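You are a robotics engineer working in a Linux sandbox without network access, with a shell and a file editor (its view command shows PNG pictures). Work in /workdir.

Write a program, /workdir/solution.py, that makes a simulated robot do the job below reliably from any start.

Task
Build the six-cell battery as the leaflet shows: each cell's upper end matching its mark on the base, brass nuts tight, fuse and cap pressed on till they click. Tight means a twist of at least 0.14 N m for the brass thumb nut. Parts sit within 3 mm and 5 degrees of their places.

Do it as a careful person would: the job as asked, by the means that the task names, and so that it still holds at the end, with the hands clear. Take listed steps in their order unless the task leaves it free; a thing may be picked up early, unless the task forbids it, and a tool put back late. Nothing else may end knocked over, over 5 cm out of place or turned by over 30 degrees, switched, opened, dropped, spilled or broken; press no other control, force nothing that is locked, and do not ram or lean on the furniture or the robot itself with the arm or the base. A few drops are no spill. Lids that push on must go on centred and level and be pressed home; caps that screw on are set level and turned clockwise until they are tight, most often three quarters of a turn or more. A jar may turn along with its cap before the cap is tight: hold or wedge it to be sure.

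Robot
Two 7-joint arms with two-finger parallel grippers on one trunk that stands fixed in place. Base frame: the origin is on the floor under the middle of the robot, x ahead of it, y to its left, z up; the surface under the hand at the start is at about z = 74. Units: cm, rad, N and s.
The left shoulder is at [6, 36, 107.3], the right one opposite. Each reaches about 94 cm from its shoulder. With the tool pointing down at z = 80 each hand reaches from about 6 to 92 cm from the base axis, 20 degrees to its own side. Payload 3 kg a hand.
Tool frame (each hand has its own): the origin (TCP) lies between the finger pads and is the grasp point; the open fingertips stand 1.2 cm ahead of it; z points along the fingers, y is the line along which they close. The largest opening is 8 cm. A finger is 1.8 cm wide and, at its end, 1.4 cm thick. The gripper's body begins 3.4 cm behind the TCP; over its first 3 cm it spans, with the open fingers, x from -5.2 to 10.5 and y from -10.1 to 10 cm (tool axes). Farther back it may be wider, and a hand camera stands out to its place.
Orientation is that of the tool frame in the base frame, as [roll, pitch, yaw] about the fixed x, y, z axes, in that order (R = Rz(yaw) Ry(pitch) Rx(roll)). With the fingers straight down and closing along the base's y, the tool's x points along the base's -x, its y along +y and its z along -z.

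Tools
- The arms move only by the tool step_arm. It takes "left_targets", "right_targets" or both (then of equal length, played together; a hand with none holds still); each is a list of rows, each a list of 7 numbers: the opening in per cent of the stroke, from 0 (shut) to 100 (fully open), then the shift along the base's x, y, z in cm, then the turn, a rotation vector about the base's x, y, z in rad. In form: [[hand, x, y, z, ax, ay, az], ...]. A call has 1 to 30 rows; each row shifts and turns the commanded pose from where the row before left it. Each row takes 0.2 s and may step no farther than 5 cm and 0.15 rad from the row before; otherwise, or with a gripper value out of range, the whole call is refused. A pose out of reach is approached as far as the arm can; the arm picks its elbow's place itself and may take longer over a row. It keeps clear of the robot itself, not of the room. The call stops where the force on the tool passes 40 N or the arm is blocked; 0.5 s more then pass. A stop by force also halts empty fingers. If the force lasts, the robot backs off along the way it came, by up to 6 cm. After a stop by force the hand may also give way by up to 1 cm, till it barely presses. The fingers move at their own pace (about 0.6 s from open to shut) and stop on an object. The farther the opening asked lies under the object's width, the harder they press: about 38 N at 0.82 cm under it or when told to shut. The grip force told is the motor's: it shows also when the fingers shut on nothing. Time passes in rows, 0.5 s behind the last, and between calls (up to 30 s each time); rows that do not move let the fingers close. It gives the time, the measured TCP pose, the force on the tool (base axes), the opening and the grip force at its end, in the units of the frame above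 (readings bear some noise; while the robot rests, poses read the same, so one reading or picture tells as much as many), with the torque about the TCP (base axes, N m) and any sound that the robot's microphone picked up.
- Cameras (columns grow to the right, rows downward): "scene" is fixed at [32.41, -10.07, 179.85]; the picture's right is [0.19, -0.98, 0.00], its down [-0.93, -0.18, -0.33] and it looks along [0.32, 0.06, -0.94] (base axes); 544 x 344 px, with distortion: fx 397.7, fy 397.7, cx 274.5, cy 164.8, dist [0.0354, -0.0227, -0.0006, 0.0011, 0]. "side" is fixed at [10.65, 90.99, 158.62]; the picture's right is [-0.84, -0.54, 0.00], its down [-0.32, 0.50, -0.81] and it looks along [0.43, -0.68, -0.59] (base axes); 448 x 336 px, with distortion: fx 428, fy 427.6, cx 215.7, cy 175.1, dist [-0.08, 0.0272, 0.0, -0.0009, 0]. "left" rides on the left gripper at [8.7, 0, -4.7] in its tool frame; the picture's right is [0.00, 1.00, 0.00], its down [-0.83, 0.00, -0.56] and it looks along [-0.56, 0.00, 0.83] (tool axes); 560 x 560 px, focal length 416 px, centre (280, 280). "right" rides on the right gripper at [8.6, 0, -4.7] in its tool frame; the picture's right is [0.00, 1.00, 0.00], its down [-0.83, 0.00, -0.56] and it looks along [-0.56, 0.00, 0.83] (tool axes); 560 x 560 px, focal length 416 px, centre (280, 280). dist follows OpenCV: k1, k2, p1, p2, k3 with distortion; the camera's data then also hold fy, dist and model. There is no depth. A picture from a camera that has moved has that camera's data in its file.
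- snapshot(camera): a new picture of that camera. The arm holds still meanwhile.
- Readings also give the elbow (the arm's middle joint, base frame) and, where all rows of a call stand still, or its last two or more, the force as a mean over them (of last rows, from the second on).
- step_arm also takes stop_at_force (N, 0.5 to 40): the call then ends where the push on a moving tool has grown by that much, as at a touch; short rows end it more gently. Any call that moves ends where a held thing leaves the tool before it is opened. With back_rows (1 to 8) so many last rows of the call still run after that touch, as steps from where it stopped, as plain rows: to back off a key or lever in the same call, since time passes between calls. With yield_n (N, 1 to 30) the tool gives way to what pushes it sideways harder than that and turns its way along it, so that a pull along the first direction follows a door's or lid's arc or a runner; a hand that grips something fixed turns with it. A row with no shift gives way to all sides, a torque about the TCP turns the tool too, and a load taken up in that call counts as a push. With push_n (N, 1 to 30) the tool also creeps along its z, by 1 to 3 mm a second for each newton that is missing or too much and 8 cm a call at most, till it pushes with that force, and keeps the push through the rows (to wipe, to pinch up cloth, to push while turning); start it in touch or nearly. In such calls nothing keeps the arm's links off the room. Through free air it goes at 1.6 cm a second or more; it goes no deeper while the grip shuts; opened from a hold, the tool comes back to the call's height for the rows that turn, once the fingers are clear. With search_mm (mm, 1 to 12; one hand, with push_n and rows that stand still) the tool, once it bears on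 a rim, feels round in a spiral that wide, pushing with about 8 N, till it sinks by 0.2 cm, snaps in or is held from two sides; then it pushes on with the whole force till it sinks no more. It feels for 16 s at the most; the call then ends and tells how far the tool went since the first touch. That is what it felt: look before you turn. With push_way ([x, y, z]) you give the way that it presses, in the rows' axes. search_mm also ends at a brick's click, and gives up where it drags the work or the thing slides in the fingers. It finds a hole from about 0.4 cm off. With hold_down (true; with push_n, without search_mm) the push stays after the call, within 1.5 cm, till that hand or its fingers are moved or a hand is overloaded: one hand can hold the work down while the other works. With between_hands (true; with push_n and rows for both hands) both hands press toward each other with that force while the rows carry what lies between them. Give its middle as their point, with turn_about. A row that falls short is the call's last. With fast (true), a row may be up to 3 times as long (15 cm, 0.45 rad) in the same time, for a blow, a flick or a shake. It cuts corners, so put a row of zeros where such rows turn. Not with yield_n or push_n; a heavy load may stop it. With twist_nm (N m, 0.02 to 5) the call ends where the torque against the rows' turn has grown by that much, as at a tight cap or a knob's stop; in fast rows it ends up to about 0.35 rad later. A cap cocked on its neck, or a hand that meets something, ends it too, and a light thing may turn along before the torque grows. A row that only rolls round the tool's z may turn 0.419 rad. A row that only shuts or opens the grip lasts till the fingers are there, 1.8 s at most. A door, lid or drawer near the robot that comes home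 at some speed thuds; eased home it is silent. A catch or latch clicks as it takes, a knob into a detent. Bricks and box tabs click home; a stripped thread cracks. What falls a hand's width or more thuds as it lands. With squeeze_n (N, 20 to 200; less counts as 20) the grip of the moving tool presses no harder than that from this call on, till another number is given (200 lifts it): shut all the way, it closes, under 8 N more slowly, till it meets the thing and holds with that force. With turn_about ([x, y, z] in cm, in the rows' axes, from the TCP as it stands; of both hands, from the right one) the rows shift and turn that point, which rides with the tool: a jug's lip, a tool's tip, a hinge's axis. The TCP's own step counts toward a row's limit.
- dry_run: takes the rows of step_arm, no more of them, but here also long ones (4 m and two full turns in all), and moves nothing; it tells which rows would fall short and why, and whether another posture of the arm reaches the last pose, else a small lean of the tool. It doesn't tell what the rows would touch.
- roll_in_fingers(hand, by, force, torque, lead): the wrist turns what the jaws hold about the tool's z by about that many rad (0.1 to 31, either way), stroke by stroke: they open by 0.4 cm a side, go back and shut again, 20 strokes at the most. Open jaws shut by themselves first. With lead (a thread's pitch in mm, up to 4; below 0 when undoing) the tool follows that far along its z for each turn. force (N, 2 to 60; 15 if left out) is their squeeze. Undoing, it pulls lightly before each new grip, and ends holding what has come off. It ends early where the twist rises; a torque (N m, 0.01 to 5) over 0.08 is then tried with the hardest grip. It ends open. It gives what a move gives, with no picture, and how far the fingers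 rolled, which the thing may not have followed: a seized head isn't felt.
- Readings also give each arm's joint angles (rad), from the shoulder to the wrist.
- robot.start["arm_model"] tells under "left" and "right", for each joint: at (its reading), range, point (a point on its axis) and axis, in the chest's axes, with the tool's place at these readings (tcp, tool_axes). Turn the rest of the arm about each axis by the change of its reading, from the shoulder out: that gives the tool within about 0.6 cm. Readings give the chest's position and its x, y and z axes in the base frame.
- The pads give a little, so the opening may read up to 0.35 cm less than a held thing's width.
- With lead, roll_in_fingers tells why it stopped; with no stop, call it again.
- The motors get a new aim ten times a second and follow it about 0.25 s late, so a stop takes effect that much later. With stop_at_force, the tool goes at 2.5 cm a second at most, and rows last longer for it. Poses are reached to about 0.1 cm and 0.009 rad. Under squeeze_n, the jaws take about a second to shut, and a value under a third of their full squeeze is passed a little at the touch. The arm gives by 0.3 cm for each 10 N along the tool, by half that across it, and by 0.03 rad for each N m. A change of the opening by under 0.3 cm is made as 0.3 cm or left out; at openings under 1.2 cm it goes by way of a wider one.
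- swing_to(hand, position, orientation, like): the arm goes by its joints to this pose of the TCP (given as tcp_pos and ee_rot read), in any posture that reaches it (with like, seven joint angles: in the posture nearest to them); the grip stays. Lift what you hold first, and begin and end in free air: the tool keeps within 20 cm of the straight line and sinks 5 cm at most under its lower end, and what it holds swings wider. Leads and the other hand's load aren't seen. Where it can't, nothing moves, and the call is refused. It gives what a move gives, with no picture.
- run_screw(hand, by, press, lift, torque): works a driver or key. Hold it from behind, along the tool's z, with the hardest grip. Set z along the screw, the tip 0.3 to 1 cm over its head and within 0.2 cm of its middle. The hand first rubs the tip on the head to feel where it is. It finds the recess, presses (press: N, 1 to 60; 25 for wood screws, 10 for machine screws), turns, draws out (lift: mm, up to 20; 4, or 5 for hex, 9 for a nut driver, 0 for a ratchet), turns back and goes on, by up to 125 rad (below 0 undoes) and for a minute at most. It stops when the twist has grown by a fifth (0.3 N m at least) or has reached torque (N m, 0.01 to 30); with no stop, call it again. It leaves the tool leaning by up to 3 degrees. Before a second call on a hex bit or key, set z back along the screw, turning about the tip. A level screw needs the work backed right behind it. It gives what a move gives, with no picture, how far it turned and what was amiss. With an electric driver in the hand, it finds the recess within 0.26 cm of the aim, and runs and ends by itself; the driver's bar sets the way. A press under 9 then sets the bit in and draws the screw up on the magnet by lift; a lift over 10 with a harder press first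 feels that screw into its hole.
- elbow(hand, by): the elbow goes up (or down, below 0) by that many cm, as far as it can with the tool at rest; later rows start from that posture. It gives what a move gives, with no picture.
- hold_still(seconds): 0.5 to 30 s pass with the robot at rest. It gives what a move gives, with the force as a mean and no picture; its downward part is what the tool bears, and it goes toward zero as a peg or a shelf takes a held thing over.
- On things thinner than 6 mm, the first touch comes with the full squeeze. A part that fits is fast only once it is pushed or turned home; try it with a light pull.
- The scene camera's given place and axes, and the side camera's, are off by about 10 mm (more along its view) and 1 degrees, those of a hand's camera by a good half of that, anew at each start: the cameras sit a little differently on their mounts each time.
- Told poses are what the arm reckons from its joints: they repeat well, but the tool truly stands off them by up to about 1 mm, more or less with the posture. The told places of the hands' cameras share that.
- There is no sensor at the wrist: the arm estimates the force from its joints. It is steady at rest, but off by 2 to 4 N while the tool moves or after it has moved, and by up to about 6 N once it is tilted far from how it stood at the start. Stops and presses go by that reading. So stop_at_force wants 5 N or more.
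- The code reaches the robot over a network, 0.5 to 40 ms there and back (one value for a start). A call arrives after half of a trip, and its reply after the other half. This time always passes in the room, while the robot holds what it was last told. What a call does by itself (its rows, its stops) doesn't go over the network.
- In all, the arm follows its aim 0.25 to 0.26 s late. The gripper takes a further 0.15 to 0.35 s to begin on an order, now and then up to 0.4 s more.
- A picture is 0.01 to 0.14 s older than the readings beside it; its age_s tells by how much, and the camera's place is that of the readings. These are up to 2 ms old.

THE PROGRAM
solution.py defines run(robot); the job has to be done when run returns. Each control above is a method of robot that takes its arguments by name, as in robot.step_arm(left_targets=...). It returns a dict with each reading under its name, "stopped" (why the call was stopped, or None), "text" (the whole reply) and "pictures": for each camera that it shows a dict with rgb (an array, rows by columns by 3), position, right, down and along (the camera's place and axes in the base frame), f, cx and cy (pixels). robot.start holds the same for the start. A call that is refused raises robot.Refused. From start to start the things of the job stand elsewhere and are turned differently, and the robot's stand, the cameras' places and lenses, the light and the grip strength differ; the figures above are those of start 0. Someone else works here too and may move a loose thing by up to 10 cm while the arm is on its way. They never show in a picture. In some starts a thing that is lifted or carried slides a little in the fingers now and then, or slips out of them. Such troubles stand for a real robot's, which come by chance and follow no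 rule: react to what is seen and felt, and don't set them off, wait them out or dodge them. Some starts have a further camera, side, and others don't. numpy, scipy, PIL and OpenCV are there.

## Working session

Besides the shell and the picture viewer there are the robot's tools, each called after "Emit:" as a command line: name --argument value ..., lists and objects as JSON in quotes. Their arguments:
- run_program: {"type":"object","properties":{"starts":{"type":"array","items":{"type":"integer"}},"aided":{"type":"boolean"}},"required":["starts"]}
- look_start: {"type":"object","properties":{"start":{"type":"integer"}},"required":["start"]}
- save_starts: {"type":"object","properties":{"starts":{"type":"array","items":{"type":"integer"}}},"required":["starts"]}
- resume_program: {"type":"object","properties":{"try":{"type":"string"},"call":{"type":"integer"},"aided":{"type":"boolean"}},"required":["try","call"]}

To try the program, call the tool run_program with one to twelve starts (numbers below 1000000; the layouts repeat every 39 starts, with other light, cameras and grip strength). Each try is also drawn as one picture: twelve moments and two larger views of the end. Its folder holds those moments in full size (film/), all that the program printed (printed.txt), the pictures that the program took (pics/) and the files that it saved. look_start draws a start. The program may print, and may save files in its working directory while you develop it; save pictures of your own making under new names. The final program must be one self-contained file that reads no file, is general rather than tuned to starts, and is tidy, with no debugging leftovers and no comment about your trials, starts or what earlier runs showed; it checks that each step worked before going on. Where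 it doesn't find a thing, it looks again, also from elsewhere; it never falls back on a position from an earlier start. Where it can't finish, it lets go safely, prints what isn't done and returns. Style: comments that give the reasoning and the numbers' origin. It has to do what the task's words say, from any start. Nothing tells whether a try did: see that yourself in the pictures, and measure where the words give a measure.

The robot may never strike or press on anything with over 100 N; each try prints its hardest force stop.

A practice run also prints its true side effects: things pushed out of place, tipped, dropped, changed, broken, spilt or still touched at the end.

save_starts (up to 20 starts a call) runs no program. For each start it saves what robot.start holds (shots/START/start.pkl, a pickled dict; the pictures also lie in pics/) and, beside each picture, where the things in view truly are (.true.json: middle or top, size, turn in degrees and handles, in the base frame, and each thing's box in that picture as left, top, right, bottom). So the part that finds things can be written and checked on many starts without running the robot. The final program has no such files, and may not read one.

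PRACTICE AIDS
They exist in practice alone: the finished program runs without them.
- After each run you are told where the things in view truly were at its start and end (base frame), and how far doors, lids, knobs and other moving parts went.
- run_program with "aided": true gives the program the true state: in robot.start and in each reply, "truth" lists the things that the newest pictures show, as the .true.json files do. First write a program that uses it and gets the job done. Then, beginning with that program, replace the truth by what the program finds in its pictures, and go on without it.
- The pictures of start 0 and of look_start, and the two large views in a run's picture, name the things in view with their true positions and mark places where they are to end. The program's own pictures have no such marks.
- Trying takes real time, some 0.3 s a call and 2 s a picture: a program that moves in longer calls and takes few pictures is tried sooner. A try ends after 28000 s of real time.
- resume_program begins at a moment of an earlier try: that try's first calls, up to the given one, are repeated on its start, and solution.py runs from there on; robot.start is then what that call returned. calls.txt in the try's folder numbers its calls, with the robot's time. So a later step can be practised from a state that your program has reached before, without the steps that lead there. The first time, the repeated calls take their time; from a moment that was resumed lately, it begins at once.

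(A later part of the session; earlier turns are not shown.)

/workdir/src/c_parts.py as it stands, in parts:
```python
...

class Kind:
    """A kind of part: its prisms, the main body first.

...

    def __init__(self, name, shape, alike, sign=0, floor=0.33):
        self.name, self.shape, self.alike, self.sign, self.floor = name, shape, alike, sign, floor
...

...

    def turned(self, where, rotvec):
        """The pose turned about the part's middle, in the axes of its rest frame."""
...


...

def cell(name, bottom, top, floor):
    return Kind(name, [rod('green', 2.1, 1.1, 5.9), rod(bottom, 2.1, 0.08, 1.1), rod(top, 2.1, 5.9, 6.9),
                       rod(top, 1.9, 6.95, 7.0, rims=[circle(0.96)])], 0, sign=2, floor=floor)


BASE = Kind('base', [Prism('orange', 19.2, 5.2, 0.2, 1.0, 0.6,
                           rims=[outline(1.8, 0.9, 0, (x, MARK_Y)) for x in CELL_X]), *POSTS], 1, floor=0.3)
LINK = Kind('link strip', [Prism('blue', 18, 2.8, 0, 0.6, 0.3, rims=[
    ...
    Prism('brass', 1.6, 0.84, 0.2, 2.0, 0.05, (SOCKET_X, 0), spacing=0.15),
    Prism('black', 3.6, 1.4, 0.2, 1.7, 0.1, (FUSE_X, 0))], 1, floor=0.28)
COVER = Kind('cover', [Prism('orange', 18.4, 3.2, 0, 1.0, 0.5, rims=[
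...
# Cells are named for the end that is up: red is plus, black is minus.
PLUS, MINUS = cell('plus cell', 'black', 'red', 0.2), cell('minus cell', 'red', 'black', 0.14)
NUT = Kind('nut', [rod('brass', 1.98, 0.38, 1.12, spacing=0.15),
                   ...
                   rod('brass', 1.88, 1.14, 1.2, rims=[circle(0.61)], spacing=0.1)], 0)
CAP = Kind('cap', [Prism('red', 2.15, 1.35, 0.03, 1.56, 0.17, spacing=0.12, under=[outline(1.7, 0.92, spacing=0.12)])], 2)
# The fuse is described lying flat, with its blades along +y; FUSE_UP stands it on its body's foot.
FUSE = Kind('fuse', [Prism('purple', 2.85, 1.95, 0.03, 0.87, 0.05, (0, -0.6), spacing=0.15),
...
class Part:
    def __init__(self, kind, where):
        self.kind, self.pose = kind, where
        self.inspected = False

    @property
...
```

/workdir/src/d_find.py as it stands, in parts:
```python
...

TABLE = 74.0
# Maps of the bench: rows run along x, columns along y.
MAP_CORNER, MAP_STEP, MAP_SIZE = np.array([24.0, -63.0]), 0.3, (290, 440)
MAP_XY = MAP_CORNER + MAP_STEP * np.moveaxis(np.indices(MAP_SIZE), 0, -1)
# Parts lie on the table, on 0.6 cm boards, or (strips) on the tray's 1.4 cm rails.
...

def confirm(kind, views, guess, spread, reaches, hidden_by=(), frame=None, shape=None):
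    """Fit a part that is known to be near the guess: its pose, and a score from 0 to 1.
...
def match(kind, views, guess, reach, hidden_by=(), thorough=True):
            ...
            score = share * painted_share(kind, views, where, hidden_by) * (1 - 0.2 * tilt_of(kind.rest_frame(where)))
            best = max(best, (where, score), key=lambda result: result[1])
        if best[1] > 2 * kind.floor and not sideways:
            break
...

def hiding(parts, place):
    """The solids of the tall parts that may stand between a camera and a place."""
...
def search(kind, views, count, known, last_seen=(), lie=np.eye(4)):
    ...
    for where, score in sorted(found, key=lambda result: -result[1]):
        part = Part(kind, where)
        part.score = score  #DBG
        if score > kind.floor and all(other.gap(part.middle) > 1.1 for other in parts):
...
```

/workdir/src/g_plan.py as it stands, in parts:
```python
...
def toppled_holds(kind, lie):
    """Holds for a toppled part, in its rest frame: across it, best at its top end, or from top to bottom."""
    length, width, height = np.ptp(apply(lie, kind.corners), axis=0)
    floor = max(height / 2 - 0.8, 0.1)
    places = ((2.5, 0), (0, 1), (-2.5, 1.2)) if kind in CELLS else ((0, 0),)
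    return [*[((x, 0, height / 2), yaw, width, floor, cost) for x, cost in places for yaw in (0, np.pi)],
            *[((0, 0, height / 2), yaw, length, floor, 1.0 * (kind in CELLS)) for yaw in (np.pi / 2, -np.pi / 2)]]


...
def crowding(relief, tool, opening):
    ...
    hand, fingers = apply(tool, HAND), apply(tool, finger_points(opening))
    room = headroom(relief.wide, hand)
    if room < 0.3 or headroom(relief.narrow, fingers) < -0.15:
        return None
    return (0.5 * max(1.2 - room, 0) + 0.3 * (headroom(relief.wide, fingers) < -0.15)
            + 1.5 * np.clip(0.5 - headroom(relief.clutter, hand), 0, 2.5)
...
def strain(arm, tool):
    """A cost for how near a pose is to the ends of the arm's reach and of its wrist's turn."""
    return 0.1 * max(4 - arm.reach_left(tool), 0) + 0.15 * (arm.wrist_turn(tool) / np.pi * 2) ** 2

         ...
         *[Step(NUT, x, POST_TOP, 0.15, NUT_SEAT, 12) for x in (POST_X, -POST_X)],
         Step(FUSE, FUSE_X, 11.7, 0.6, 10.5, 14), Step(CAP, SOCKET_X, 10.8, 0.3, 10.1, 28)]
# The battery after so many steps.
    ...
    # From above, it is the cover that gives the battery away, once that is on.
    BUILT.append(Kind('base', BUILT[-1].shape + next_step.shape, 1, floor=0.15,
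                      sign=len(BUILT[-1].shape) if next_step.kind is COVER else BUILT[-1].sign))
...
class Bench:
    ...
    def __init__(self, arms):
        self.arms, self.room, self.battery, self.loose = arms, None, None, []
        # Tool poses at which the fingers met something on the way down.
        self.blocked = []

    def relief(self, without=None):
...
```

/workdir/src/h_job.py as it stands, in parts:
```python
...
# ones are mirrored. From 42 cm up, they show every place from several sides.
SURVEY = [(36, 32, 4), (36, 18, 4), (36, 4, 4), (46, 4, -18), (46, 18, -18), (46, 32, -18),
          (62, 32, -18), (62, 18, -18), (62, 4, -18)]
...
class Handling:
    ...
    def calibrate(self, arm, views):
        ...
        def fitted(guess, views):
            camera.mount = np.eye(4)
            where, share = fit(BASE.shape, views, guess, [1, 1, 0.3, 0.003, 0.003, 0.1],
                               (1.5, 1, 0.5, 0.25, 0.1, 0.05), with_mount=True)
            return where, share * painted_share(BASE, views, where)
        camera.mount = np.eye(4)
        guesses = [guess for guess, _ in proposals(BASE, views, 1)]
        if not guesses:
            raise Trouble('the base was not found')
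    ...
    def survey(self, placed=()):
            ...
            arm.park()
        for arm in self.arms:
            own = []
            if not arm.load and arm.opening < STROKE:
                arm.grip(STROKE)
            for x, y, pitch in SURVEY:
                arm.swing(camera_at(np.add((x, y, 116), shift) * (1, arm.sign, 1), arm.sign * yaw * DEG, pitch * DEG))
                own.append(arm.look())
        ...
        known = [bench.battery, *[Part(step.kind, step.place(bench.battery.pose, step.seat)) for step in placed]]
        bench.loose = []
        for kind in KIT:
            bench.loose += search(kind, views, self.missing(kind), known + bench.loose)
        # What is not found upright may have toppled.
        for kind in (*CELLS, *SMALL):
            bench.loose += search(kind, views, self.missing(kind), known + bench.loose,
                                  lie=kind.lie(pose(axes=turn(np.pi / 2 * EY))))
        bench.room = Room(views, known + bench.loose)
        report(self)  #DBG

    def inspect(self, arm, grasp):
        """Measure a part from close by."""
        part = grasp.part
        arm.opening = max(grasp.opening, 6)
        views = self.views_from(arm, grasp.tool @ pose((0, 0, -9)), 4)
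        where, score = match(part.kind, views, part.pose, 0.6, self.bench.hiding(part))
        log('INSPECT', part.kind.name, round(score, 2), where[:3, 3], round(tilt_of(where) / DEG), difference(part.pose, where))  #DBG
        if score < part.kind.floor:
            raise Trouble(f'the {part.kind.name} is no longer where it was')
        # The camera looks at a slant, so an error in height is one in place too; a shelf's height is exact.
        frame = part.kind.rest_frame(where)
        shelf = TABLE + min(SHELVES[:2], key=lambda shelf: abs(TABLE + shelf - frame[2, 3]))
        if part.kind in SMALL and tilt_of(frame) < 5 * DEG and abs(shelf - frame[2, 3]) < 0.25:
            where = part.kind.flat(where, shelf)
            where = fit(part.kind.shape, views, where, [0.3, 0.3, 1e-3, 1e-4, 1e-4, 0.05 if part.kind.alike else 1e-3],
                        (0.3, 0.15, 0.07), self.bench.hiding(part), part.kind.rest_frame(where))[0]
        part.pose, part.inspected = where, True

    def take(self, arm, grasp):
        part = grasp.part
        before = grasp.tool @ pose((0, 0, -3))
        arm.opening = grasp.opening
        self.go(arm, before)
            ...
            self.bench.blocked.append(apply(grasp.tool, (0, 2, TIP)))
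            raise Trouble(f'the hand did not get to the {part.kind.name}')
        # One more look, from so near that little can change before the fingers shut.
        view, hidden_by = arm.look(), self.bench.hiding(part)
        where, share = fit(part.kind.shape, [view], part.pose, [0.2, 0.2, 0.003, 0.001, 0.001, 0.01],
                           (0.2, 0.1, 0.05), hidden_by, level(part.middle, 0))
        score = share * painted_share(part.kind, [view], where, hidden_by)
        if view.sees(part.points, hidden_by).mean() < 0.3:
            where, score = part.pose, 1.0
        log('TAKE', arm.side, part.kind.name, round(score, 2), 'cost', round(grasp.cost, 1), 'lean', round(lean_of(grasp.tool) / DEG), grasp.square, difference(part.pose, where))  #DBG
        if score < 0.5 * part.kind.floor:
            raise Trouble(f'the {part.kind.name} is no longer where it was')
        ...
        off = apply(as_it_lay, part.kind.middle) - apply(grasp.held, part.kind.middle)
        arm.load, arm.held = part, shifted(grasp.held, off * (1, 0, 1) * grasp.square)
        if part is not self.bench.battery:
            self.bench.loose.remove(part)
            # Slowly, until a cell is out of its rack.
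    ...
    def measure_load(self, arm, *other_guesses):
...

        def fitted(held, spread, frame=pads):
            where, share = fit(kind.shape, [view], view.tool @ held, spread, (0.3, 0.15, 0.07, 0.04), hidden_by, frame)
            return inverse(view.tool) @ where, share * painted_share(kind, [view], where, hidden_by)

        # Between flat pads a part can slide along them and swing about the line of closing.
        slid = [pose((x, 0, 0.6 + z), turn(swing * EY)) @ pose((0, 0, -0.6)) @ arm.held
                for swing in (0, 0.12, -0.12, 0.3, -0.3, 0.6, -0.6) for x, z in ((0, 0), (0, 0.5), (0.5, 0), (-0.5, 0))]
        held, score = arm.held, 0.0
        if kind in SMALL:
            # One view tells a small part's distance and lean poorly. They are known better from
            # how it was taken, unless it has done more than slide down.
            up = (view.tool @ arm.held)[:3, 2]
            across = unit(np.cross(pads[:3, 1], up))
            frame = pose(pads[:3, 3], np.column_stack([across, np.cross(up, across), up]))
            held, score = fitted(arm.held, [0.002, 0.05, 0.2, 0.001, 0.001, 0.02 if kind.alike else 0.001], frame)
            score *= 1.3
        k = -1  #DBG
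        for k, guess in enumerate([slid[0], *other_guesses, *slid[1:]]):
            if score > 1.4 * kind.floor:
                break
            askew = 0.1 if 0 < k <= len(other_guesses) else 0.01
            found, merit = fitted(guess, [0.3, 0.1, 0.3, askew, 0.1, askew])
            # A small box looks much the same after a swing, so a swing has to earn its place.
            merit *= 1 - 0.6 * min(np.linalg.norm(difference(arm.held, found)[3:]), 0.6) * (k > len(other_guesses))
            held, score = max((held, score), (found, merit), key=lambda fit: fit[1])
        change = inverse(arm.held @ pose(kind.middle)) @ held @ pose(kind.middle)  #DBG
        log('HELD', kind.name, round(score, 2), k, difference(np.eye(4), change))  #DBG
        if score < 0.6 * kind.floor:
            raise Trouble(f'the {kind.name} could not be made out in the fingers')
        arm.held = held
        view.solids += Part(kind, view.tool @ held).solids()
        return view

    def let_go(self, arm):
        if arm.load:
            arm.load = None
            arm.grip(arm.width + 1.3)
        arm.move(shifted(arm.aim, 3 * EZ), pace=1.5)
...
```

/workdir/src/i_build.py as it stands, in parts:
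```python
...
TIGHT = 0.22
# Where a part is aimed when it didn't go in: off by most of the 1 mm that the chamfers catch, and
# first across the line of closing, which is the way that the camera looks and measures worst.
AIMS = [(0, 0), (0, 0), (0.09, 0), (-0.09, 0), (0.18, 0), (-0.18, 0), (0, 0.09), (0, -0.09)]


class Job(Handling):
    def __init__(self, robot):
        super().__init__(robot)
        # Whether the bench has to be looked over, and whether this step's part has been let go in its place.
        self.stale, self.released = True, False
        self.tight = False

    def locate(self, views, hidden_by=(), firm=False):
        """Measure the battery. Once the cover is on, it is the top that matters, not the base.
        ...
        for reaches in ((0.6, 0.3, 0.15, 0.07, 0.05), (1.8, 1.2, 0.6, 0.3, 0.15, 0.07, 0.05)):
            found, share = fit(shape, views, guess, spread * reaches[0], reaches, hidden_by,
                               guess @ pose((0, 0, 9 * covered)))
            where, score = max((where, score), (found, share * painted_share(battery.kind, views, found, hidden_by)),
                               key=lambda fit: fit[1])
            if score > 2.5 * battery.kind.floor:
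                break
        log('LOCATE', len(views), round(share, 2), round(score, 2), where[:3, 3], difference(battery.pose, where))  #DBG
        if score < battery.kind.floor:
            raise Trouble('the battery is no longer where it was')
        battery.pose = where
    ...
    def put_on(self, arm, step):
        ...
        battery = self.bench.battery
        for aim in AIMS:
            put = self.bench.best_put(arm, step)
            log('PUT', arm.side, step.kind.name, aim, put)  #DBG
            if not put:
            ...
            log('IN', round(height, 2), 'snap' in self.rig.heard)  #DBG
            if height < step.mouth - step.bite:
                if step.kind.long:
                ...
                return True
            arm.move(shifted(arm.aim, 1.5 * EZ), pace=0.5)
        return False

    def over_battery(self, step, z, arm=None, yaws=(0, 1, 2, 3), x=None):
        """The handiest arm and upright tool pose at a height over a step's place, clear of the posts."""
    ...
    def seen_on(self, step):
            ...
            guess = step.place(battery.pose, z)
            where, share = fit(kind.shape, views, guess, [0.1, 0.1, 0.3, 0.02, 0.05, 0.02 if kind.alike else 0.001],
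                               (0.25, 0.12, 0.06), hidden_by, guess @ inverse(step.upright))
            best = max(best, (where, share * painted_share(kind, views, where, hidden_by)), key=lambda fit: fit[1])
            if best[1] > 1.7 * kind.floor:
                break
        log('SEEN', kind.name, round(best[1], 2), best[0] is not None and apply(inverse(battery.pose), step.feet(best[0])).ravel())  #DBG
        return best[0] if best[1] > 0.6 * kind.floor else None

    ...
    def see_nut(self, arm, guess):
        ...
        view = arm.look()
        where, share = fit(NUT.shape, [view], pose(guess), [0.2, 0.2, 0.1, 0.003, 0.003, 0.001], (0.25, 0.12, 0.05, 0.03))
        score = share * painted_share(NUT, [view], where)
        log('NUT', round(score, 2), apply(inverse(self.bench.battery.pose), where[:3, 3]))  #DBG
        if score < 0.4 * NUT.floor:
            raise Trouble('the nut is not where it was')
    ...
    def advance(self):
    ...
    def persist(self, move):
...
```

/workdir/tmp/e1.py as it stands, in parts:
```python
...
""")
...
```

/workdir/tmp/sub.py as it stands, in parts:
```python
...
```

```bash
cd /workdir && cat > tmp/e2.py <<'E'
exec(open('tmp/sub.py').read())
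sub('d_find.py',"def confirm(","# Scores of confirm: bare table gets under 0.15, a part that is plainly in view over 0.6.\nPRESENT, PLAIN = 0.22, 0.6\n\n\ndef confirm(")
sub('d_find.py',"""        part = Part(kind, where)
        part.score""","""        part = Part(kind, kind.over_table(where))
        part.score""")
sub('c_parts.py',"""    def turned(""","""    def over_table(self, where):
        return shifted(where, max(TABLE - apply(where, self.corners)[:, 2].min(), 0) * EZ)

    def lies(self):
        \"\"\"The ways to rest: upright, on a side, upside down. The fuse looks the same on both faces.\"\"\"
        turns = [0 * EX, np.pi / 2 * EY, *[np.pi / 2 * EX] * bool(self.alike), *[np.pi * EX] * (self is not FUSE)]
        return [self.lie(pose(axes=turn(rotvec))) for rotvec in turns]

    def turned(""")
sub('d_find.py',"TABLE = 74.0\n","")
sub('c_parts.py',"class Kind:","TABLE = 74.0\n\n\nclass Kind:")
sub('c_parts.py',"        self.inspected = False\n","        # Whether it has been measured from close by, and found to lie flat.\n        self.inspected, self.square = False, False\n")
# survey
sub('h_job.py',"SURVEY = [(36, 32, 4), (36, 18, 4), (36, 4, 4),","SURVEY = [(36, 32, 14), (36, 18, 14), (36, 4, 14),")
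sub('h_job.py',"[1, 1, 0.3, 0.003, 0.003, 0.1],\n","[1, 1, 0.002, 0.003, 0.003, 0.1],\n")
sub('h_job.py',"""        guesses = [guess for guess, _ in proposals(BASE, views, 1)]
""","""        guesses = [at_height(guess, TABLE) for guess, _ in proposals(BASE, views, 1)]
""")
sub('h_job.py',"""        bench.loose = []
        for kind in KIT:
            bench.loose += search(kind, views, self.missing(kind), known + bench.loose)
        # What is not found upright may have toppled.
        for kind in (*CELLS, *SMALL):
            bench.loose += search(kind, views, self.missing(kind), known + bench.loose,
                                  lie=kind.lie(pose(axes=turn(np.pi / 2 * EY))))
""","""        before, bench.loose = bench.loose, []
        for kind in KIT:
            last_seen = [part.pose for part in before if part.kind is kind]
            bench.loose += search(kind, views, self.missing(kind), known + bench.loose, last_seen)
        # What is not found upright may have toppled.
        for kind in (*CELLS, *SMALL):
            bench.loose += search(kind, views, self.missing(kind), known + bench.loose, lie=kind.lies()[1])
""")
between('h_job.py',"    def inspect(","    def take(",'''    def inspect(self, arm, grasp):
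        """Measure a part from close by."""
        part, kind, hidden_by = grasp.part, grasp.part.kind, self.bench.hiding(grasp.part)
        arm.opening = max(grasp.opening, 6)
        views = self.views_from(arm, grasp.tool @ pose((0, 0, -9)), 4)
        where, score = match(kind, views, part.pose, 0.6, hidden_by)
        if kind in SMALL:
            where, score = likeliest_lie(kind, views, where, score, hidden_by)
        log('INSPECT', kind.name, round(score, 2), where[:3, 3], round(tilt_of(where) / DEG), difference(part.pose, where))  #DBG
        if score < 1.2 * kind.floor:
            raise Trouble(f'the {kind.name} is no longer where it was')
        # The camera looks at a slant, so an error in height is one in place too; a shelf's height is exact.
        frame = kind.rest_frame(where)
        shelf = TABLE + min(SHELVES[:2], key=lambda shelf: abs(TABLE + shelf - frame[2, 3]))
        part.square = tilt_of(frame) < 7 * DEG and frame[2, 3] < shelf + 0.3
        if kind in SMALL and part.square:
            where = kind.flat(where, shelf)
            where = fit(kind.shape, views, where, [0.3, 0.3, 1e-3, 1e-4, 1e-4, 0.05 if kind.alike else 1e-3],
                        (0.3, 0.15, 0.07), hidden_by, kind.rest_frame(where))[0]
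        part.pose, part.inspected = kind.over_table(where), True

''')
sub('d_find.py',"def hiding(",'''def likeliest_lie(kind, views, where, score, hidden_by):
    return where, score


def hiding(''')
sub('h_job.py',"""            raise Trouble(f'the hand did not get to the {part.kind.name}')
""","""            raise Trouble(f'the hand did not get to the {part.kind.name}')
""")
sub('h_job.py',"""        where, share = fit(part.kind.shape, [view], part.pose, [0.2, 0.2, 0.003, 0.001, 0.001, 0.01],
                           (0.2, 0.1, 0.05), hidden_by, level(part.middle, 0))
        score = share * painted_share(part.kind, [view], where, hidden_by)
""","""        where, score = confirm(part.kind, [view], part.pose, [0.2, 0.2, 0.003, 0.001, 0.001, 0.01],
                               (0.2, 0.1, 0.05), hidden_by, level(part.middle, 0))
""")
sub('h_job.py',"if score < 0.5 * part.kind.floor:","if score < PRESENT:")
sub('h_job.py',"""        arm.load, arm.held = part, shifted(grasp.held, off * (1, 0, 1) * grasp.square)
""","""        arm.load, arm.held = part, shifted(grasp.held, off * (1, 0, 1) * grasp.square)
        part.square &= grasp.square
""")
between('h_job.py',"        def fitted(held, spread, frame=pads):","    def let_go(",'''        def fitted(held, spread, frame=pads):
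            where, merit = confirm(kind, [view], view.tool @ held, spread, (0.3, 0.15, 0.07, 0.04), hidden_by, frame)
            return inverse(view.tool) @ where, merit

        held, score = arm.held, 0.0
        if kind in SMALL and arm.load.square:
            # One view tells a small part's distance and lean poorly. They are known better from
            # how it was taken, so at first it is only thought to have slid down.
            up = (view.tool @ arm.held)[:3, 2]
            across = unit(np.cross(pads[:3, 1], up))
            frame = pose(pads[:3, 3], np.column_stack([across, np.cross(up, across), up]))
            spread = [0.03 if kind is FUSE else 0.002, 0.05, 0.2, 0.001, 0.001, 0.02 if kind.alike else 0.001]
            held, score = max((fitted(arm.held @ pose(-slide * EZ), spread, frame) for slide in (0, 0.4)),
                              key=lambda fit: fit[1])
            score *= 1.5
        # Between flat pads a part can slide along them and swing about the line of closing.
        slid = [pose((x, 0, 0.6 + z), turn(swing * EY)) @ pose((0, 0, -0.6)) @ arm.held
                for swing in (0, 0.12, -0.12, 0.3, -0.3, 0.6, -0.6) for x, z in ((0, 0), (0, 0.5), (0.5, 0), (-0.5, 0))]
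        k = -1  #DBG
        for k, guess in enumerate([slid[0], *other_guesses, *slid[1:]]):
            if score > PLAIN:
                break
            askew = 0.1 if 0 < k <= len(other_guesses) else 0.01
            found, merit = fitted(guess, [0.3, 0.1, 0.3, askew, 0.1, askew])
            # A small box looks much the same after a swing, so a swing has to earn its place.
            merit *= 1 - 0.6 * min(np.linalg.norm(difference(arm.held, found)[3:]), 0.6) * (k > len(other_guesses))
            if merit > score:
                held, score, arm.load.square = found, merit, False
        change = inverse(arm.held @ pose(kind.middle)) @ held @ pose(kind.middle)  #DBG
        log('HELD', kind.name, round(score, 2), k, difference(np.eye(4), change))  #DBG
        if score < PRESENT:
            raise Trouble(f'the {kind.name} could not be made out in the fingers')
        arm.held = held
        view.solids += Part(kind, view.tool @ held).solids()
        return view

''')
# planning
sub('g_plan.py',"""            *[((0, 0, height / 2), yaw, length, floor, 1.0 * (kind in CELLS)) for yaw in (np.pi / 2, -np.pi / 2)]]
""","""            *[((0, y, height / 2), yaw, length, floor, (kind in CELLS) + 2 * abs(y))
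              for y in (0, 0.4 * width, -0.4 * width) for yaw in (np.pi / 2, -np.pi / 2)]]
""")
sub('g_plan.py','''across it, best at its top end, or from top to bottom."""''','''across it, best at its top end, or from top to bottom.

    The latter may be off its middle, for what has rolled up against something."""''')
sub('g_plan.py',"""    room = headroom(relief.wide, hand)
    if room < 0.3 or headroom(relief.narrow, fingers) < -0.15:
        return None
    return (0.5 * max(1.2 - room, 0) + 0.3""","""    if headroom(relief.narrow, hand) < 0.3 or headroom(relief.narrow, fingers) < -0.15:
        return None
    room = headroom(relief.wide, hand)
    return (0.5 * np.clip(1.2 - room, 0, 1) + 4 * (room < 0.3) + 0.3""")
sub('g_plan.py',"""    return 0.1 * max(4 - arm.reach_left(tool), 0) + 0.15""","""    cramped = max(33 - distance(tool[:2, 3], arm.shoulder[:2]), 0)
    return 0.1 * (max(4 - arm.reach_left(tool), 0) + cramped) + 0.15""")
sub('g_plan.py',"Step(CAP, SOCKET_X, 10.8, 0.3, 10.1, 28)","Step(CAP, SOCKET_X, 10.8, 0.2, 10.1, 10)")
# building
between('i_build.py',"# Where a part is aimed","\n\nclass Job",'''# Where a part is aimed when it didn't go in: off by most of the 1 mm that the chamfers catch, and
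# first across the line of closing, which is the way that the camera looks and measures worst.
# Each row is for one hold: a part that is set down and taken afresh is known best.
AIMS = [[(0, 0), (0.09, 0), (-0.09, 0)], [(0, 0), (0, 0.09), (0, -0.09)], [(0, 0), (0.18, 0), (-0.18, 0)]]
''')
sub('i_build.py',"        self.tight = False\n\n","        self.tight, self.misses = False, 0\n\n")
sub('i_build.py',"""        for aim in AIMS:
            put = self.bench.best_put(arm, step)
""","""        for aim in AIMS[self.misses % len(AIMS)]:
            # A small part that was not taken squarely from a flat top can't be measured well enough.
            put = (arm.load.square or step.kind not in SMALL) and self.bench.best_put(arm, step)
""")
sub('i_build.py',"if height < step.mouth - step.bite:","if height < step.mouth - step.bite or 'snap' in self.rig.heard:")
sub('i_build.py',"""            arm.move(shifted(arm.aim, 1.5 * EZ), pace=0.5)
        return False
""","""            arm.move(shifted(arm.aim, 1.5 * EZ), pace=0.5)
        self.misses += 1
        return False
""")
sub('i_build.py',"self.done, self.released = self.done + 1, False","self.done, self.released, self.misses = self.done + 1, False, 0")
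sub('i_build.py',"""            found, share = fit(shape, views, guess, spread * reaches[0], reaches, hidden_by,
                               guess @ pose((0, 0, 9 * covered)))
            where, score = max((where, score), (found, share * painted_share(battery.kind, views, found, hidden_by)),
                               key=lambda fit: fit[1])
            if score > 2.5 * battery.kind.floor:
                break
        log('LOCATE', len(views), round(share, 2), round(score, 2), where[:3, 3], difference(battery.pose, where))  #DBG
        if score < battery.kind.floor:
""","""            found = confirm(battery.kind, views, guess, spread * reaches[0], reaches, hidden_by,
                            guess @ pose((0, 0, 9 * covered)), shape)
            where, score = max((where, score), found, key=lambda fit: fit[1])
            if score > 2 * PRESENT:
                break
        log('LOCATE', len(views), round(score, 2), round(score, 2), where[:3, 3], difference(battery.pose, where))  #DBG
        if score < PRESENT:
""")
sub('i_build.py',"""            where, share = fit(kind.shape, views, guess, [0.1, 0.1, 0.3, 0.02, 0.05, 0.02 if kind.alike else 0.001],
                               (0.25, 0.12, 0.06), hidden_by, guess @ inverse(step.upright))
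            best = max(best, (where, share * painted_share(kind, views, where, hidden_by)), key=lambda fit: fit[1])
            if best[1] > 1.7 * kind.floor:
                break
""","""            where, share = fit(kind.shape, views, guess, [0.1, 0.1, 0.3, 0.02, 0.05, 0.02 if kind.alike else 0.001],
                               (0.25, 0.12, 0.06), hidden_by, guess @ inverse(step.upright))
            # The battery is full of edges, so here the paint counts in full.
            best = max(best, (where, share * painted_share(kind, views, where, hidden_by)), key=lambda fit: fit[1])
            if best[1] > 1.9 * kind.floor:
                break
""")
sub('i_build.py',"""        where, share = fit(NUT.shape, [view], pose(guess), [0.2, 0.2, 0.1, 0.003, 0.003, 0.001], (0.25, 0.12, 0.05, 0.03))
        score = share * painted_share(NUT, [view], where)
""","""        where, score = confirm(NUT, [view], pose(guess), [0.2, 0.2, 0.1, 0.003, 0.003, 0.001], (0.25, 0.12, 0.05, 0.03))
""")
sub('i_build.py',"if score < 0.4 * NUT.floor:","if score < 0.7 * PRESENT:")
sub('i_build.py',"""        for arm in self.arms:
            spot = arm.load and self.bench.staging_spot(arm, None)
            if spot:
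                self.set_down(arm, spot[1])
            arm.park()
""","""        for arm in sorted(self.arms, key=lambda arm: arm.parked):
            try:
                if arm.load:
                    self.set_aside(arm, None)
            except (Trouble, self.rig.robot.Refused) as trouble:
                print(f'While setting down: {trouble}.')
            arm.park()
""")
E
python3 tmp/e2.py && python3 build.py && grep -h "SEEN" runs/036*/log.txt | awk '{for(i=3;i<=NF;i++) if($i ~ /^[01]\.[0-9]+$/){print $3,$i; break}}' | sort -k1,1 -k2,2n | awk '{a[$1]=a[$1]" "$2} END{for(k in a) print k, substr(a[k],1,70)}'; python3 tfind.py 39 40 41 42 43 44
```

```text
2209 lines
cap  0.72 0.83 0.9 0.93 0.94 0.96
nut  0.47 0.48 0.49 0.5 0.52 0.52 0.53 0.54 0.56 0.57 0.59 0.68 0.69 0.69 
grey  0.56 0.57 0.64 0.7 0.71 0.72 0.72 0.73 0.78 0.86
minus  0.4 0.41 0.43 0.44 0.46 0.47 0.48 0.5 0.51 0.52 0.52 0.54 0.55 0.55 0
link  0.77 0.78 0.8 0.84 0.88 0.9 0.91 0.92 0.93 0.93 0.96 0.96
plus  0.38 0.48 0.5 0.5 0.53 0.53 0.53 0.54 0.54 0.55 0.56 0.56 0.56 0.57 0
fuse  0.23 0.24 0.3 0.39 0.4 0.42 0.43 0.43 0.49 0.5 0.51 0.52 0.53 0.55 0.
cover  0.68 0.78 0.81 0.82 0.82 0.84 0.85 0.87 0.92 0.92
contact  0.39 0.53 0.57 0.58 0.58 0.62 0.64 0.64 0.64 0.64 0.73
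black  0.64 0.74 0.8 0.82 0.84 0.87 0.87 0.88 0.88 0.88 0.89 0.89
39 base 0.84 plus 0.81,0.75,0.57 minu 0.61,0.60,0.58 link 0.88 blac 0.93 grey 0.79 cont MISSING cove 0.92 nut 0.82,0.74 cap 0.86 fuse 0.80 14s
40 base 0.83 plus 0.61,0.55,0.45 minu 0.48,0.46,0.44 link 0.93 blac 0.89 grey 0.90 cont 0.67 cove 0.95 nut 0.76,0.65!d0.6y0t34/0 cap 0.79 fuse 0.88 12s
41 base 0.77 plus 0.68,0.58,0.53 minu 0.47,0.42,0.41 link 0.95 blac 0.94 grey 0.86 cont 0.77 cove 0.99 nut 0.73,0.71 cap 0.85 fuse 0.77 10s
42 base 0.79 plus 0.66,0.60,0.57 minu 0.55,0.54,0.53 link 0.87 blac 0.85 grey 0.82 cont 0.75 cove 0.93 nut 0.78,0.76 cap 0.87 fuse 0.77 11s
43 base 0.75 plus 0.70,0.67!d0.4y0t0/0,0.58 minu 0.50,0.47,0.43 link 0.84 blac 0.77 grey 0.80 cont 0.68 cove 0.85 nut 0.70,0.52 cap 0.86 fuse 0.56 17s
44 base 0.80 plus 0.75,0.62,0.59 minu 0.55,0.52,0.50 link 0.91 blac 0.93 grey 0.88 cont 0.71 cove 0.88 nut 0.80,0.71 cap 0.89 fuse 0.79 12s
```

```bash
cd /workdir && cat > tmp/false.py <<'E'
from ds import *
import collections
R=collections.defaultdict(list)
for s in [int(a) for a in sys.argv[1:]]:
    S,C=load(s); V=S['left']+S['right']; known=[]
    for n,K in KINDS.items():
        T=[t for m,t in truth_of(s) if m==n]; known+=search(K,V,len(T),known)
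    out=[]
    for n,K in KINDS.items():
        f=K.floor; K.floor=0.1
        P=search(K,V,1,known)
        if K in (*CELLS,*SMALL): P+=search(K,V,1,known,lie=K.lies()[1])
        K.floor=f
        out+=[f'{n[:4]}{p.score:.2f}@{p.middle[0]:.0f},{p.middle[1]:.0f}' for p in P]
    print(s,' '.join(out),flush=True)
E
(PYTHONPATH=$PYTHONPATH:/workdir python3 tmp/false.py 39 41 43 45 47 49 51 > tmp/o1 &  PYTHONPATH=$PYTHONPATH:/workdir python3 tmp/false.py 40 42 44 46 48 50 52 > tmp/o2; wait); cat tmp/o1 tmp/o2; python3 tfind.py 45 46 47 48 49 50 51 52
```

```text
39 base0.19@101,-5 plus0.14@99,13 plus0.22@98,10 minu0.23@98,10 link0.21@68,-8 blac0.21@65,46 grey0.28@59,36 cove0.29@101,-4 nut0.41@85,15 nut0.43@85,15 cap0.42@81,41 cap0.54@81,40 fuse0.13@109,23
41 base0.19@88,-0 plus0.18@86,17 plus0.23@87,15 minu0.24@87,15 link0.15@58,43 blac0.25@50,56 grey0.33@48,46 cove0.22@86,-0 nut0.29@74,57 nut0.53@73,59 cap0.45@65,50 cap0.61@65,50
43 base0.21@93,5 plus0.13@92,22 plus0.13@92,19 minu0.18@92,19 link0.19@70,53 blac0.29@55,58 grey0.36@99,52 cove0.22@90,5 nut0.22@82,50 nut0.32@81,67 cap0.39@71,57 cap0.46@71,56
45 base0.21@92,-1 plus0.14@91,16 plus0.13@92,13 minu0.16@92,13 link0.15@55,54 blac0.24@53,47 grey0.27@41,49 cove0.19@90,-1 nut0.28@78,52 nut0.35@79,52 cap0.34@70,45 cap0.50@70,46
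47 base0.15@84,-4 plus0.13@83,14 plus0.14@82,11 minu0.11@41,41 minu0.16@82,11 link0.12@50,33 blac0.25@61,16 grey0.27@44,36 cove0.21@81,-3 nut0.22@74,47 nut0.30@74,47 cap0.37@65,40 cap0.50@65,40
49 base0.17@87,-16 plus0.12@87,3 plus0.14@86,-0 minu0.20@86,-0 link0.19@58,57 blac0.24@49,37 grey0.26@82,31 cove0.24@85,-16 nut0.16@74,42 nut0.25@74,42 cap0.34@64,35 cap0.43@65,35
51 base0.19@87,-10 plus0.14@87,8 link0.12@58,32 blac0.21@50,42 grey0.27@44,36 cove0.24@85,-11 nut0.27@74,47 nut0.38@74,47 cap0.38@65,40 cap0.43@65,40
40 base0.17@91,-4 plus0.15@90,9 plus0.14@91,6 minu0.17@91,6 blac0.25@54,46 grey0.22@98,36 cove0.22@89,-9 nut0.25@78,47 nut0.25@87,-30 cap0.45@70,41 cap0.53@69,40
42 base0.21@86,8 plus0.14@86,26 link0.19@67,68 blac0.21@51,58 grey0.33@52,52 cove0.23@84,8 nut0.35@76,67 nut0.34@76,64 cap0.35@65,55 cap0.56@66,56
44 base0.19@93,-15 plus0.17@91,3 plus0.17@91,-1 minu0.20@92,-1 link0.11@63,52 blac0.26@54,37 grey0.25@68,32 cove0.21@92,-16 nut0.21@79,42 nut0.36@79,42 cap0.40@69,35 cap0.55@69,36 fuse0.11@96,11
46 base0.22@87,-6 plus0.15@87,13 plus0.14@87,10 minu0.16@86,10 link0.11@49,14 blac0.30@49,47 grey0.24@44,41 cove0.22@86,-5 nut0.27@74,52 nut0.42@74,52 cap0.44@65,45 cap0.61@65,46
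48 base0.17@87,-11 plus0.14@86,2 plus0.16@86,-1 minu0.19@86,-1 link0.11@55,27 blac0.24@49,37 grey0.20@44,31 cove0.23@86,-16 nut0.29@74,42 nut0.35@74,42 cap0.37@64,35 cap0.43@64,35
50 base0.21@92,-11 plus0.26@92,-25 plus0.19@91,5 minu0.20@91,4 link0.11@63,56 blac0.22@76,17 grey0.28@49,36 cove0.20@95,-10 nut0.25@78,47 nut0.37@78,47 cap0.38@69,41 cap0.54@69,41
52 base0.15@98,0 link0.16@50,48 blac0.20@60,58 grey0.29@54,51 cove0.22@96,1 nut0.27@84,62 nut0.35@84,62 cap0.45@76,57 cap0.48@72,-56
45 base 0.63 plus 0.54,0.48,0.43 minu 0.39,0.34,0.32 link 0.80 blac 0.67 grey 0.86 cont 0.64 cove 0.73 nut 0.69,0.48!d0.4y0t30/0 cap 0.47!d0.4y3t2/0 fuse 0.75 13s
46 base 0.73 plus 0.60,0.57,0.39 minu 0.49,0.46,0.43 link 0.91 blac 0.92 grey 0.71 cont 0.71 cove 0.87 nut 0.70,0.62 cap 0.82 fuse 0.76!d0.1y0t9/3 13s
47 base 0.74 plus 0.59,0.56,0.55 minu 0.53,0.49,0.46 link 0.92 blac 0.96 grey 0.85 cont 0.75 cove 0.87 nut 0.77,0.74 cap 0.83 fuse 0.80 11s
48 base 0.82 plus 0.74,0.60,0.49 minu 0.46,0.46,0.44 link 0.92 blac 0.92 grey 0.86 cont 0.78 cove 0.98 nut 0.83,0.75 cap 0.96 fuse 0.79 10s
49 base 0.78 plus 0.73,0.60,0.54 minu 0.54,0.52,0.52 link 0.82 blac 0.65 grey 0.74 cont 0.68 cove 0.80 nut 0.74,0.71 cap 0.81 fuse 0.76 13s
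50 base 0.72 plus 0.74,0.58,0.55 minu 0.51,0.50,0.47 link 0.82 blac 0.87 grey 0.85 cont 0.69 cove 0.92 nut 0.75,0.72 cap 0.89 fuse 0.77 9s
51 base 0.73 plus 0.75,0.60,0.57 minu 0.52,0.47,0.46 link 0.91 blac 0.90 grey 0.88 cont 0.77 cove 0.95 nut 0.77,0.67 cap 0.75 fuse 0.69 9s
52 base 0.79 plus 0.68,0.65,0.54 minu 0.53,0.48,0.47 link 0.75 blac 0.84 grey 0.73!d0.1y-0t13/20 cont 0.71 cove 0.92 nut 0.85,0.79 cap 0.94 fuse 0.82 10s
```

```bash
cd /workdir && cat > tmp/e3.py <<'E'
exec(open('tmp/sub.py').read())
sub('c_parts.py',"sign=0, floor=0.33","sign=0, floor=0.36")
sub('c_parts.py',"def cell(name, bottom, top, floor):","def cell(name, bottom, top):")
sub('c_parts.py',"0, sign=2, floor=floor)","0, sign=2, floor=0.24)")
sub('c_parts.py',"cell('plus cell', 'black', 'red', 0.2), cell('minus cell', 'red', 'black', 0.14)","cell('plus cell', 'black', 'red'), cell('minus cell', 'red', 'black')")
sub('c_parts.py',"*POSTS], 1, floor=0.3)","*POSTS], 1)")
sub('c_parts.py',"(FUSE_X, 0))], 1, floor=0.28)","(FUSE_X, 0))], 1, floor=0.3)")
sub('g_plan.py',"1, floor=0.15,","1, floor=0.25,")
sub('d_find.py',"""            best = max(best, (where, score), key=lambda result: result[1])
""","""            if kind in (NUT, CAP):
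                # Their hollow undersides add edges that have to be found, and are the proof of a lie.
                score *= 1 + 0.12 * np.mean([unit(where[:3, 3] - view.pose[:3, 3]) @ where[:3, 2] > 0.25 for view in views])
            best = max(best, (where, score), key=lambda result: result[1])
""")
between('d_find.py',"def likeliest_lie(","def hiding(",'''def likeliest_lie(kind, views, where, hidden_by):
    """The pose of a small part, which from afar looks much the same on any of its sides."""
    frame = kind.rest_frame(kind.flat(where))
    frame[:2, 3] = apply(where, kind.middle)[:2]
    found = [match(kind, views, frame @ pose(-apply(lie, kind.middle) * (1, 1, 0)) @ lie, 0.4, hidden_by)
             for lie in kind.lies()]
    log('LIES', [(round(tilt_of(w) / DEG), round(s, 2)) for w, s in found])  #DBG
    return max(found, key=lambda result: result[1] * (1 - 0.05 * toppled(result[0])))[0]


''')
between('h_job.py',"        where, score = match(kind, views, part.pose, 0.6, hidden_by)\n","        # The camera looks at a slant",'''        where, score = match(kind, views, part.pose, 0.6, hidden_by)
        if kind in SMALL and score > PRESENT:
            where = likeliest_lie(kind, views, where, hidden_by)
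        score = confirm(kind, views, where, [0.01] * 6, (0.07,), hidden_by)[1]
        log('INSPECT', kind.name, round(score, 2), where[:3, 3], round(tilt_of(where) / DEG), difference(part.pose, where))  #DBG
        if score < 1.5 * kind.floor:
            self.bench.loose.remove(part)
            self.bench.decoys.append(part)
            raise Trouble(f'the {kind.name} is not where it seemed to be')
''')
sub('g_plan.py',"""        # Tool poses at which the fingers met something on the way down.
        self.blocked = []
""","""        # Places where the fingers met something on the way down, and finds that a close look disproved.
        self.blocked, self.decoys = [], []
""")
between('h_job.py',"        before, bench.loose = bench.loose, []\n","        bench.room = Room(",'''        before, bench.loose = bench.loose, []

        def find(kind, **how):
            decoys = [part for part in bench.decoys if part.kind is kind]
            bench.loose += search(kind, views, self.missing(kind), known + bench.loose + decoys, **how)

        for kind in KIT:
            find(kind, last_seen=[part.pose for part in before if part.kind is kind])
        # What is not found upright may have toppled, or been taken for a decoy by mistake.
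        for kind in (*CELLS, *SMALL):
            find(kind, lie=kind.lies()[1])
        bench.decoys = [part for part in bench.decoys if not self.missing(part.kind)]
''')
sub('i_build.py',"if len(troubles) > 5:","if len(troubles) > 7:")
sub('i_build.py',"for _ in range(30):","for _ in range(40):")
E
python3 tmp/e3.py && cat > tmp/insp.py <<'E'
from tlying2 import *
import re,collections
R=collections.defaultdict(list)
for s in map(int,sys.argv[1:]):
    run=f'036_start{s}'; V=kept(run); L=loglines(run)
    for k,l in pics_before(run,' INSPECT '):
        name=re.search(r'INSPECT (.*?) \d',l)[1]
        if name=='base': continue
        z=np.array(re.search(r'\[([^\]]*)\]',l)[1].split(),float)
        b=bench_of(run,state_before(run,k)); 
        if not any(p.kind.name==name for p in b.loose): continue
        p=min([p for p in b.loose if p.kind.name==name],key=lambda p:distance(p.pose[:3,3],z)); hid=b.hiding(p); views=V[k-1:k+1]
        if distance(p.pose[:3,3],z)>2: 
            b=bench_of(run,state_after(run,k)); p=min([p for p in b.loose if p.kind.name==name],key=lambda p:distance(p.pose[:3,3],z))
        w,sc=match(p.kind,views,p.pose,0.6,hid)
        if p.kind in SMALL:
            t=time.time(); log=lambda *a:print(s,name,*a,end=' '); w=likeliest_lie(p.kind,views,w,hid); print(round(tilt_of(w)/DEG),f'{time.time()-t:.1f}s')
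        c=confirm(p.kind,views,w,[0.01]*6,(0.07,),hid)[1]; R[name].append(round(c,2))
for n,r in R.items(): print(n,sorted(r)[:8])
E
(PYTHONPATH=$PYTHONPATH:/workdir python3 tmp/insp.py 57 63 64 > tmp/o1 &  PYTHONPATH=$PYTHONPATH:/workdir python3 tmp/insp.py 56 66 68 > tmp/o2; wait); cat tmp/o1 tmp/o2
```

```text
1 3.0s
2 1.4s
11 1.3s
1 1.4s
1 3.1s
0 3.8s
1 1.4s
40 1.7s
1 2.2s
2 1.3s
0 4.3s
1 1.6s
1 1.4s
2 2.3s
0 2.0s
0 0.8s
88 1.3s
link strip [0.84, 0.86, 0.89]
black holder [0.76, 0.9, 0.93]
plus cell [0.42, 0.52, 0.69, 0.73, 0.74, 0.74, 0.76, 0.77]
minus cell [0.49, 0.5, 0.52, 0.53, 0.54, 0.55, 0.56, 0.56]
grey holder [0.68, 0.79, 0.87, 0.88]
contact board [0.7, 0.81, 0.81, 0.87]
cover [0.71, 0.83, 0.85, 0.87, 0.98]
nut [0.53, 0.63, 0.68, 0.76, 0.76, 0.82, 0.82, 0.83]
fuse [0.57, 0.69, 0.78, 0.8]
cap [0.45, 0.92, 0.98, 0.98]
2 2.8s
1 1.4s
1 2.9s
0 1.3s
0 0.8s
1 1.5s
2 1.4s
1 1.1s
1 1.5s
2 2.6s
1 1.3s
1 1.9s
2 1.8s
2 2.0s
1 2.1s
2 2.3s
2 1.1s
1 2.2s
1 1.9s
1 1.9s
89 1.5s
0 0.9s
link strip [0.88, 0.89, 0.91, 0.92]
black holder [0.72, 0.92, 0.93]
plus cell [0.53, 0.59, 0.65, 0.66, 0.71, 0.72, 0.72, 0.73]
minus cell [0.41, 0.42, 0.48, 0.49, 0.51, 0.56, 0.57, 0.58]
grey holder [0.25, 0.79, 0.81, 0.85, 0.88, 0.92]
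contact board [0.78, 0.82, 0.83, 0.85, 0.85]
cover [0.95, 0.95, 0.97]
nut [0.63, 0.65, 0.68, 0.71, 0.77, 0.82, 0.82, 0.83]
fuse [0.62, 0.65, 0.67, 0.72, 0.72, 0.75, 0.77, 0.81]
cap [0.35, 0.97, 0.98]
```

```bash
cd /workdir && python3 - <<'E'
exec(open('tmp/sub.py').read())
sub('h_job.py',"if score < 1.5 * kind.floor:","if score < 1.25 * kind.floor:")
sub('c_parts.py',"spacing=0.12)])], 2)","spacing=0.12)])],\n           2, floor=0.42)")
E
cat > tmp/a.py <<'E'
from tlying2 import *
import re,dev
dev.log=print; ims=[]
for s,name,idx in ((57,'nut',2),(57,'nut',3),(63,'nut',0),(63,'nut',1)):
    run=f'036_start{s}'; V=kept(run); k,l=pics_before(run,' INSPECT '+name)[idx]; print(l)
    z=np.array(re.search(r'\[([^\]]*)\]',l)[1].split(),float); b=bench_of(run,state_before(run,k))
    p=min([p for p in b.loose if p.kind.name==name],key=lambda p:distance(p.pose[:3,3],z)); hid=b.hiding(p); views=V[k-1:k+1]
    w,sc=match(p.kind,views,p.pose,0.6,hid); print(sc,tilt_of(w)/DEG); w=likeliest_lie(p.kind,views,w,hid)
    ims+=[cv2.resize(draw(v,p.kind.shape,w,scale=4),(330,330)) for v in views]
cv2.imwrite('pics/a.png',mont(ims,4,1))
E
PYTHONPATH=$PYTHONPATH:/workdir python3 tmp/a.py
```

```text
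1071.1 INSPECT nut 0.77 [ 63.549 -28.112  74.387] 11 [-0.069 -0.083  0.21   0.055  0.028 -0.009]
0.7689964778619608 11.42223212203099
LIES [(11, np.float64(0.76)), (96, np.float64(0.52)), (174, np.float64(0.62))]
1198.5 INSPECT nut 0.61 [41.929  6.133 74.155] 1 [0.012 0.205 0.155 0.008 0.007 0.   ]
0.6194755178992417 0.723243718586613
LIES [(1, np.float64(0.62)), (93, np.float64(0.43)), (175, np.float64(0.52))]
 296.4 INSPECT nut 0.65 [56.167 -3.273 74.647] 42 [-0.061 -0.106  0.141 -0.12   0.003  0.   ]
0.632942772128646 39.46034146533733
LIES [(40, np.float64(0.63)), (94, np.float64(0.42)), (175, np.float64(0.53))]
1143.2 INSPECT nut 0.82 [56.925 12.888 74.098] 1 [0.052 0.187 0.059 0.001 0.025 0.   ]
0.820835791008053 1.4329566758908363
LIES [(1, np.float64(0.82)), (96, np.float64(0.44)), (177, np.float64(0.58))]
```

```bash
cd /workdir && cat > exp/topple.py <<'E'
def run(robot):
    robot = prepare(robot)
    job = Job(robot); rng = np.random.default_rng(int(abs(robot.start['left_tcp_pos'][0]) * 100))
    job.survey(); job.stale = False
    for kind in (CAP, NUT, CAP, NUT, CAP, NUT):
        step = [s for s in STEPS if s.kind is kind][0]
        log('==== TOPPLE', kind.name)
        box = {}
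        def drop():
            arm = job.holder()
            if not arm:
                parts = [p for p in job.bench.loose if p.kind is kind]
                if not parts: raise Trouble('not found')
                part = min(parts, key=lambda p: distance(p.middle[:2], (52, 0)))
                picks = job.bench.picks(part, job.bench.relief(part), False)
                want = [p for p in picks if p[2].tool[2, 0] < -0.3 and p[0] < 9 and p[1].reaches(p[2].tool)] or picks
                _, arm, grasp = want[0]
                job.take(arm, grasp) if part.inspected else job.inspect(arm, grasp)
                return False
            relief = job.bench.relief(arm.load)
            taken = cv2.dilate(((relief.narrow > 0) | ~job.bench.room.bare).astype(np.uint8), disc(5))
            for x, y, yaw in sorted(itertools.product(np.arange(44, 66, 2.0), np.arange(-20, 20, 2.0), np.arange(12) * 30 * DEG), key=lambda t: abs(t[0] - 52) + abs(t[1])):
                tool = pose((x, y, TABLE + 4.6), tool_axes(yaw, lean_toward(yaw, -68 * DEG)))
                if not taken[map_cells(tool[:3, 3])] and arm.might_reach(tool) and crowding(relief, tool, 4) is not None and arm.wrist_clear(relief, tool) and arm.reaches(shifted(tool, 8 * EZ), tool):
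                    break
            job.go(arm, tool); arm.move(tool, stop_at_force=8)
            arm.load = None; arm.grip(4.5); arm.move(shifted(arm.aim, 5 * EZ))
            truth(job, kind.name); job.stale = True
            return True
        def recover():
            arm = job.holder()
            if arm:
                job.set_aside(arm, step); truth(job, kind.name); return False
            parts = [p for p in job.bench.loose if p.kind is kind]
            if len(parts) < (2 if kind is NUT else 1): raise Trouble('not found')
            part = min(parts, key=lambda p: distance(p.middle[:2], (52, 0)) - 100 * toppled(p.pose))
            if part.inspected and not toppled(part.pose): return True
            pick = job.bench.any_pick(part, job.bench.relief(part))
            job.take(*pick[1:]) if part.inspected else job.inspect(*pick[1:])
            return False
        try:
            job.persist(drop)
            if rng.random() < 0.5: job.persist(drop)
            log('---- RECOVER')
            job.persist(recover)
        except Failure as f:
            log('FAILED', f)
            if 'real time' in str(f): break
    job.withdraw()
E
python3 build.py exp/topple.py --limit=1100
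```

```text
2264 lines
```

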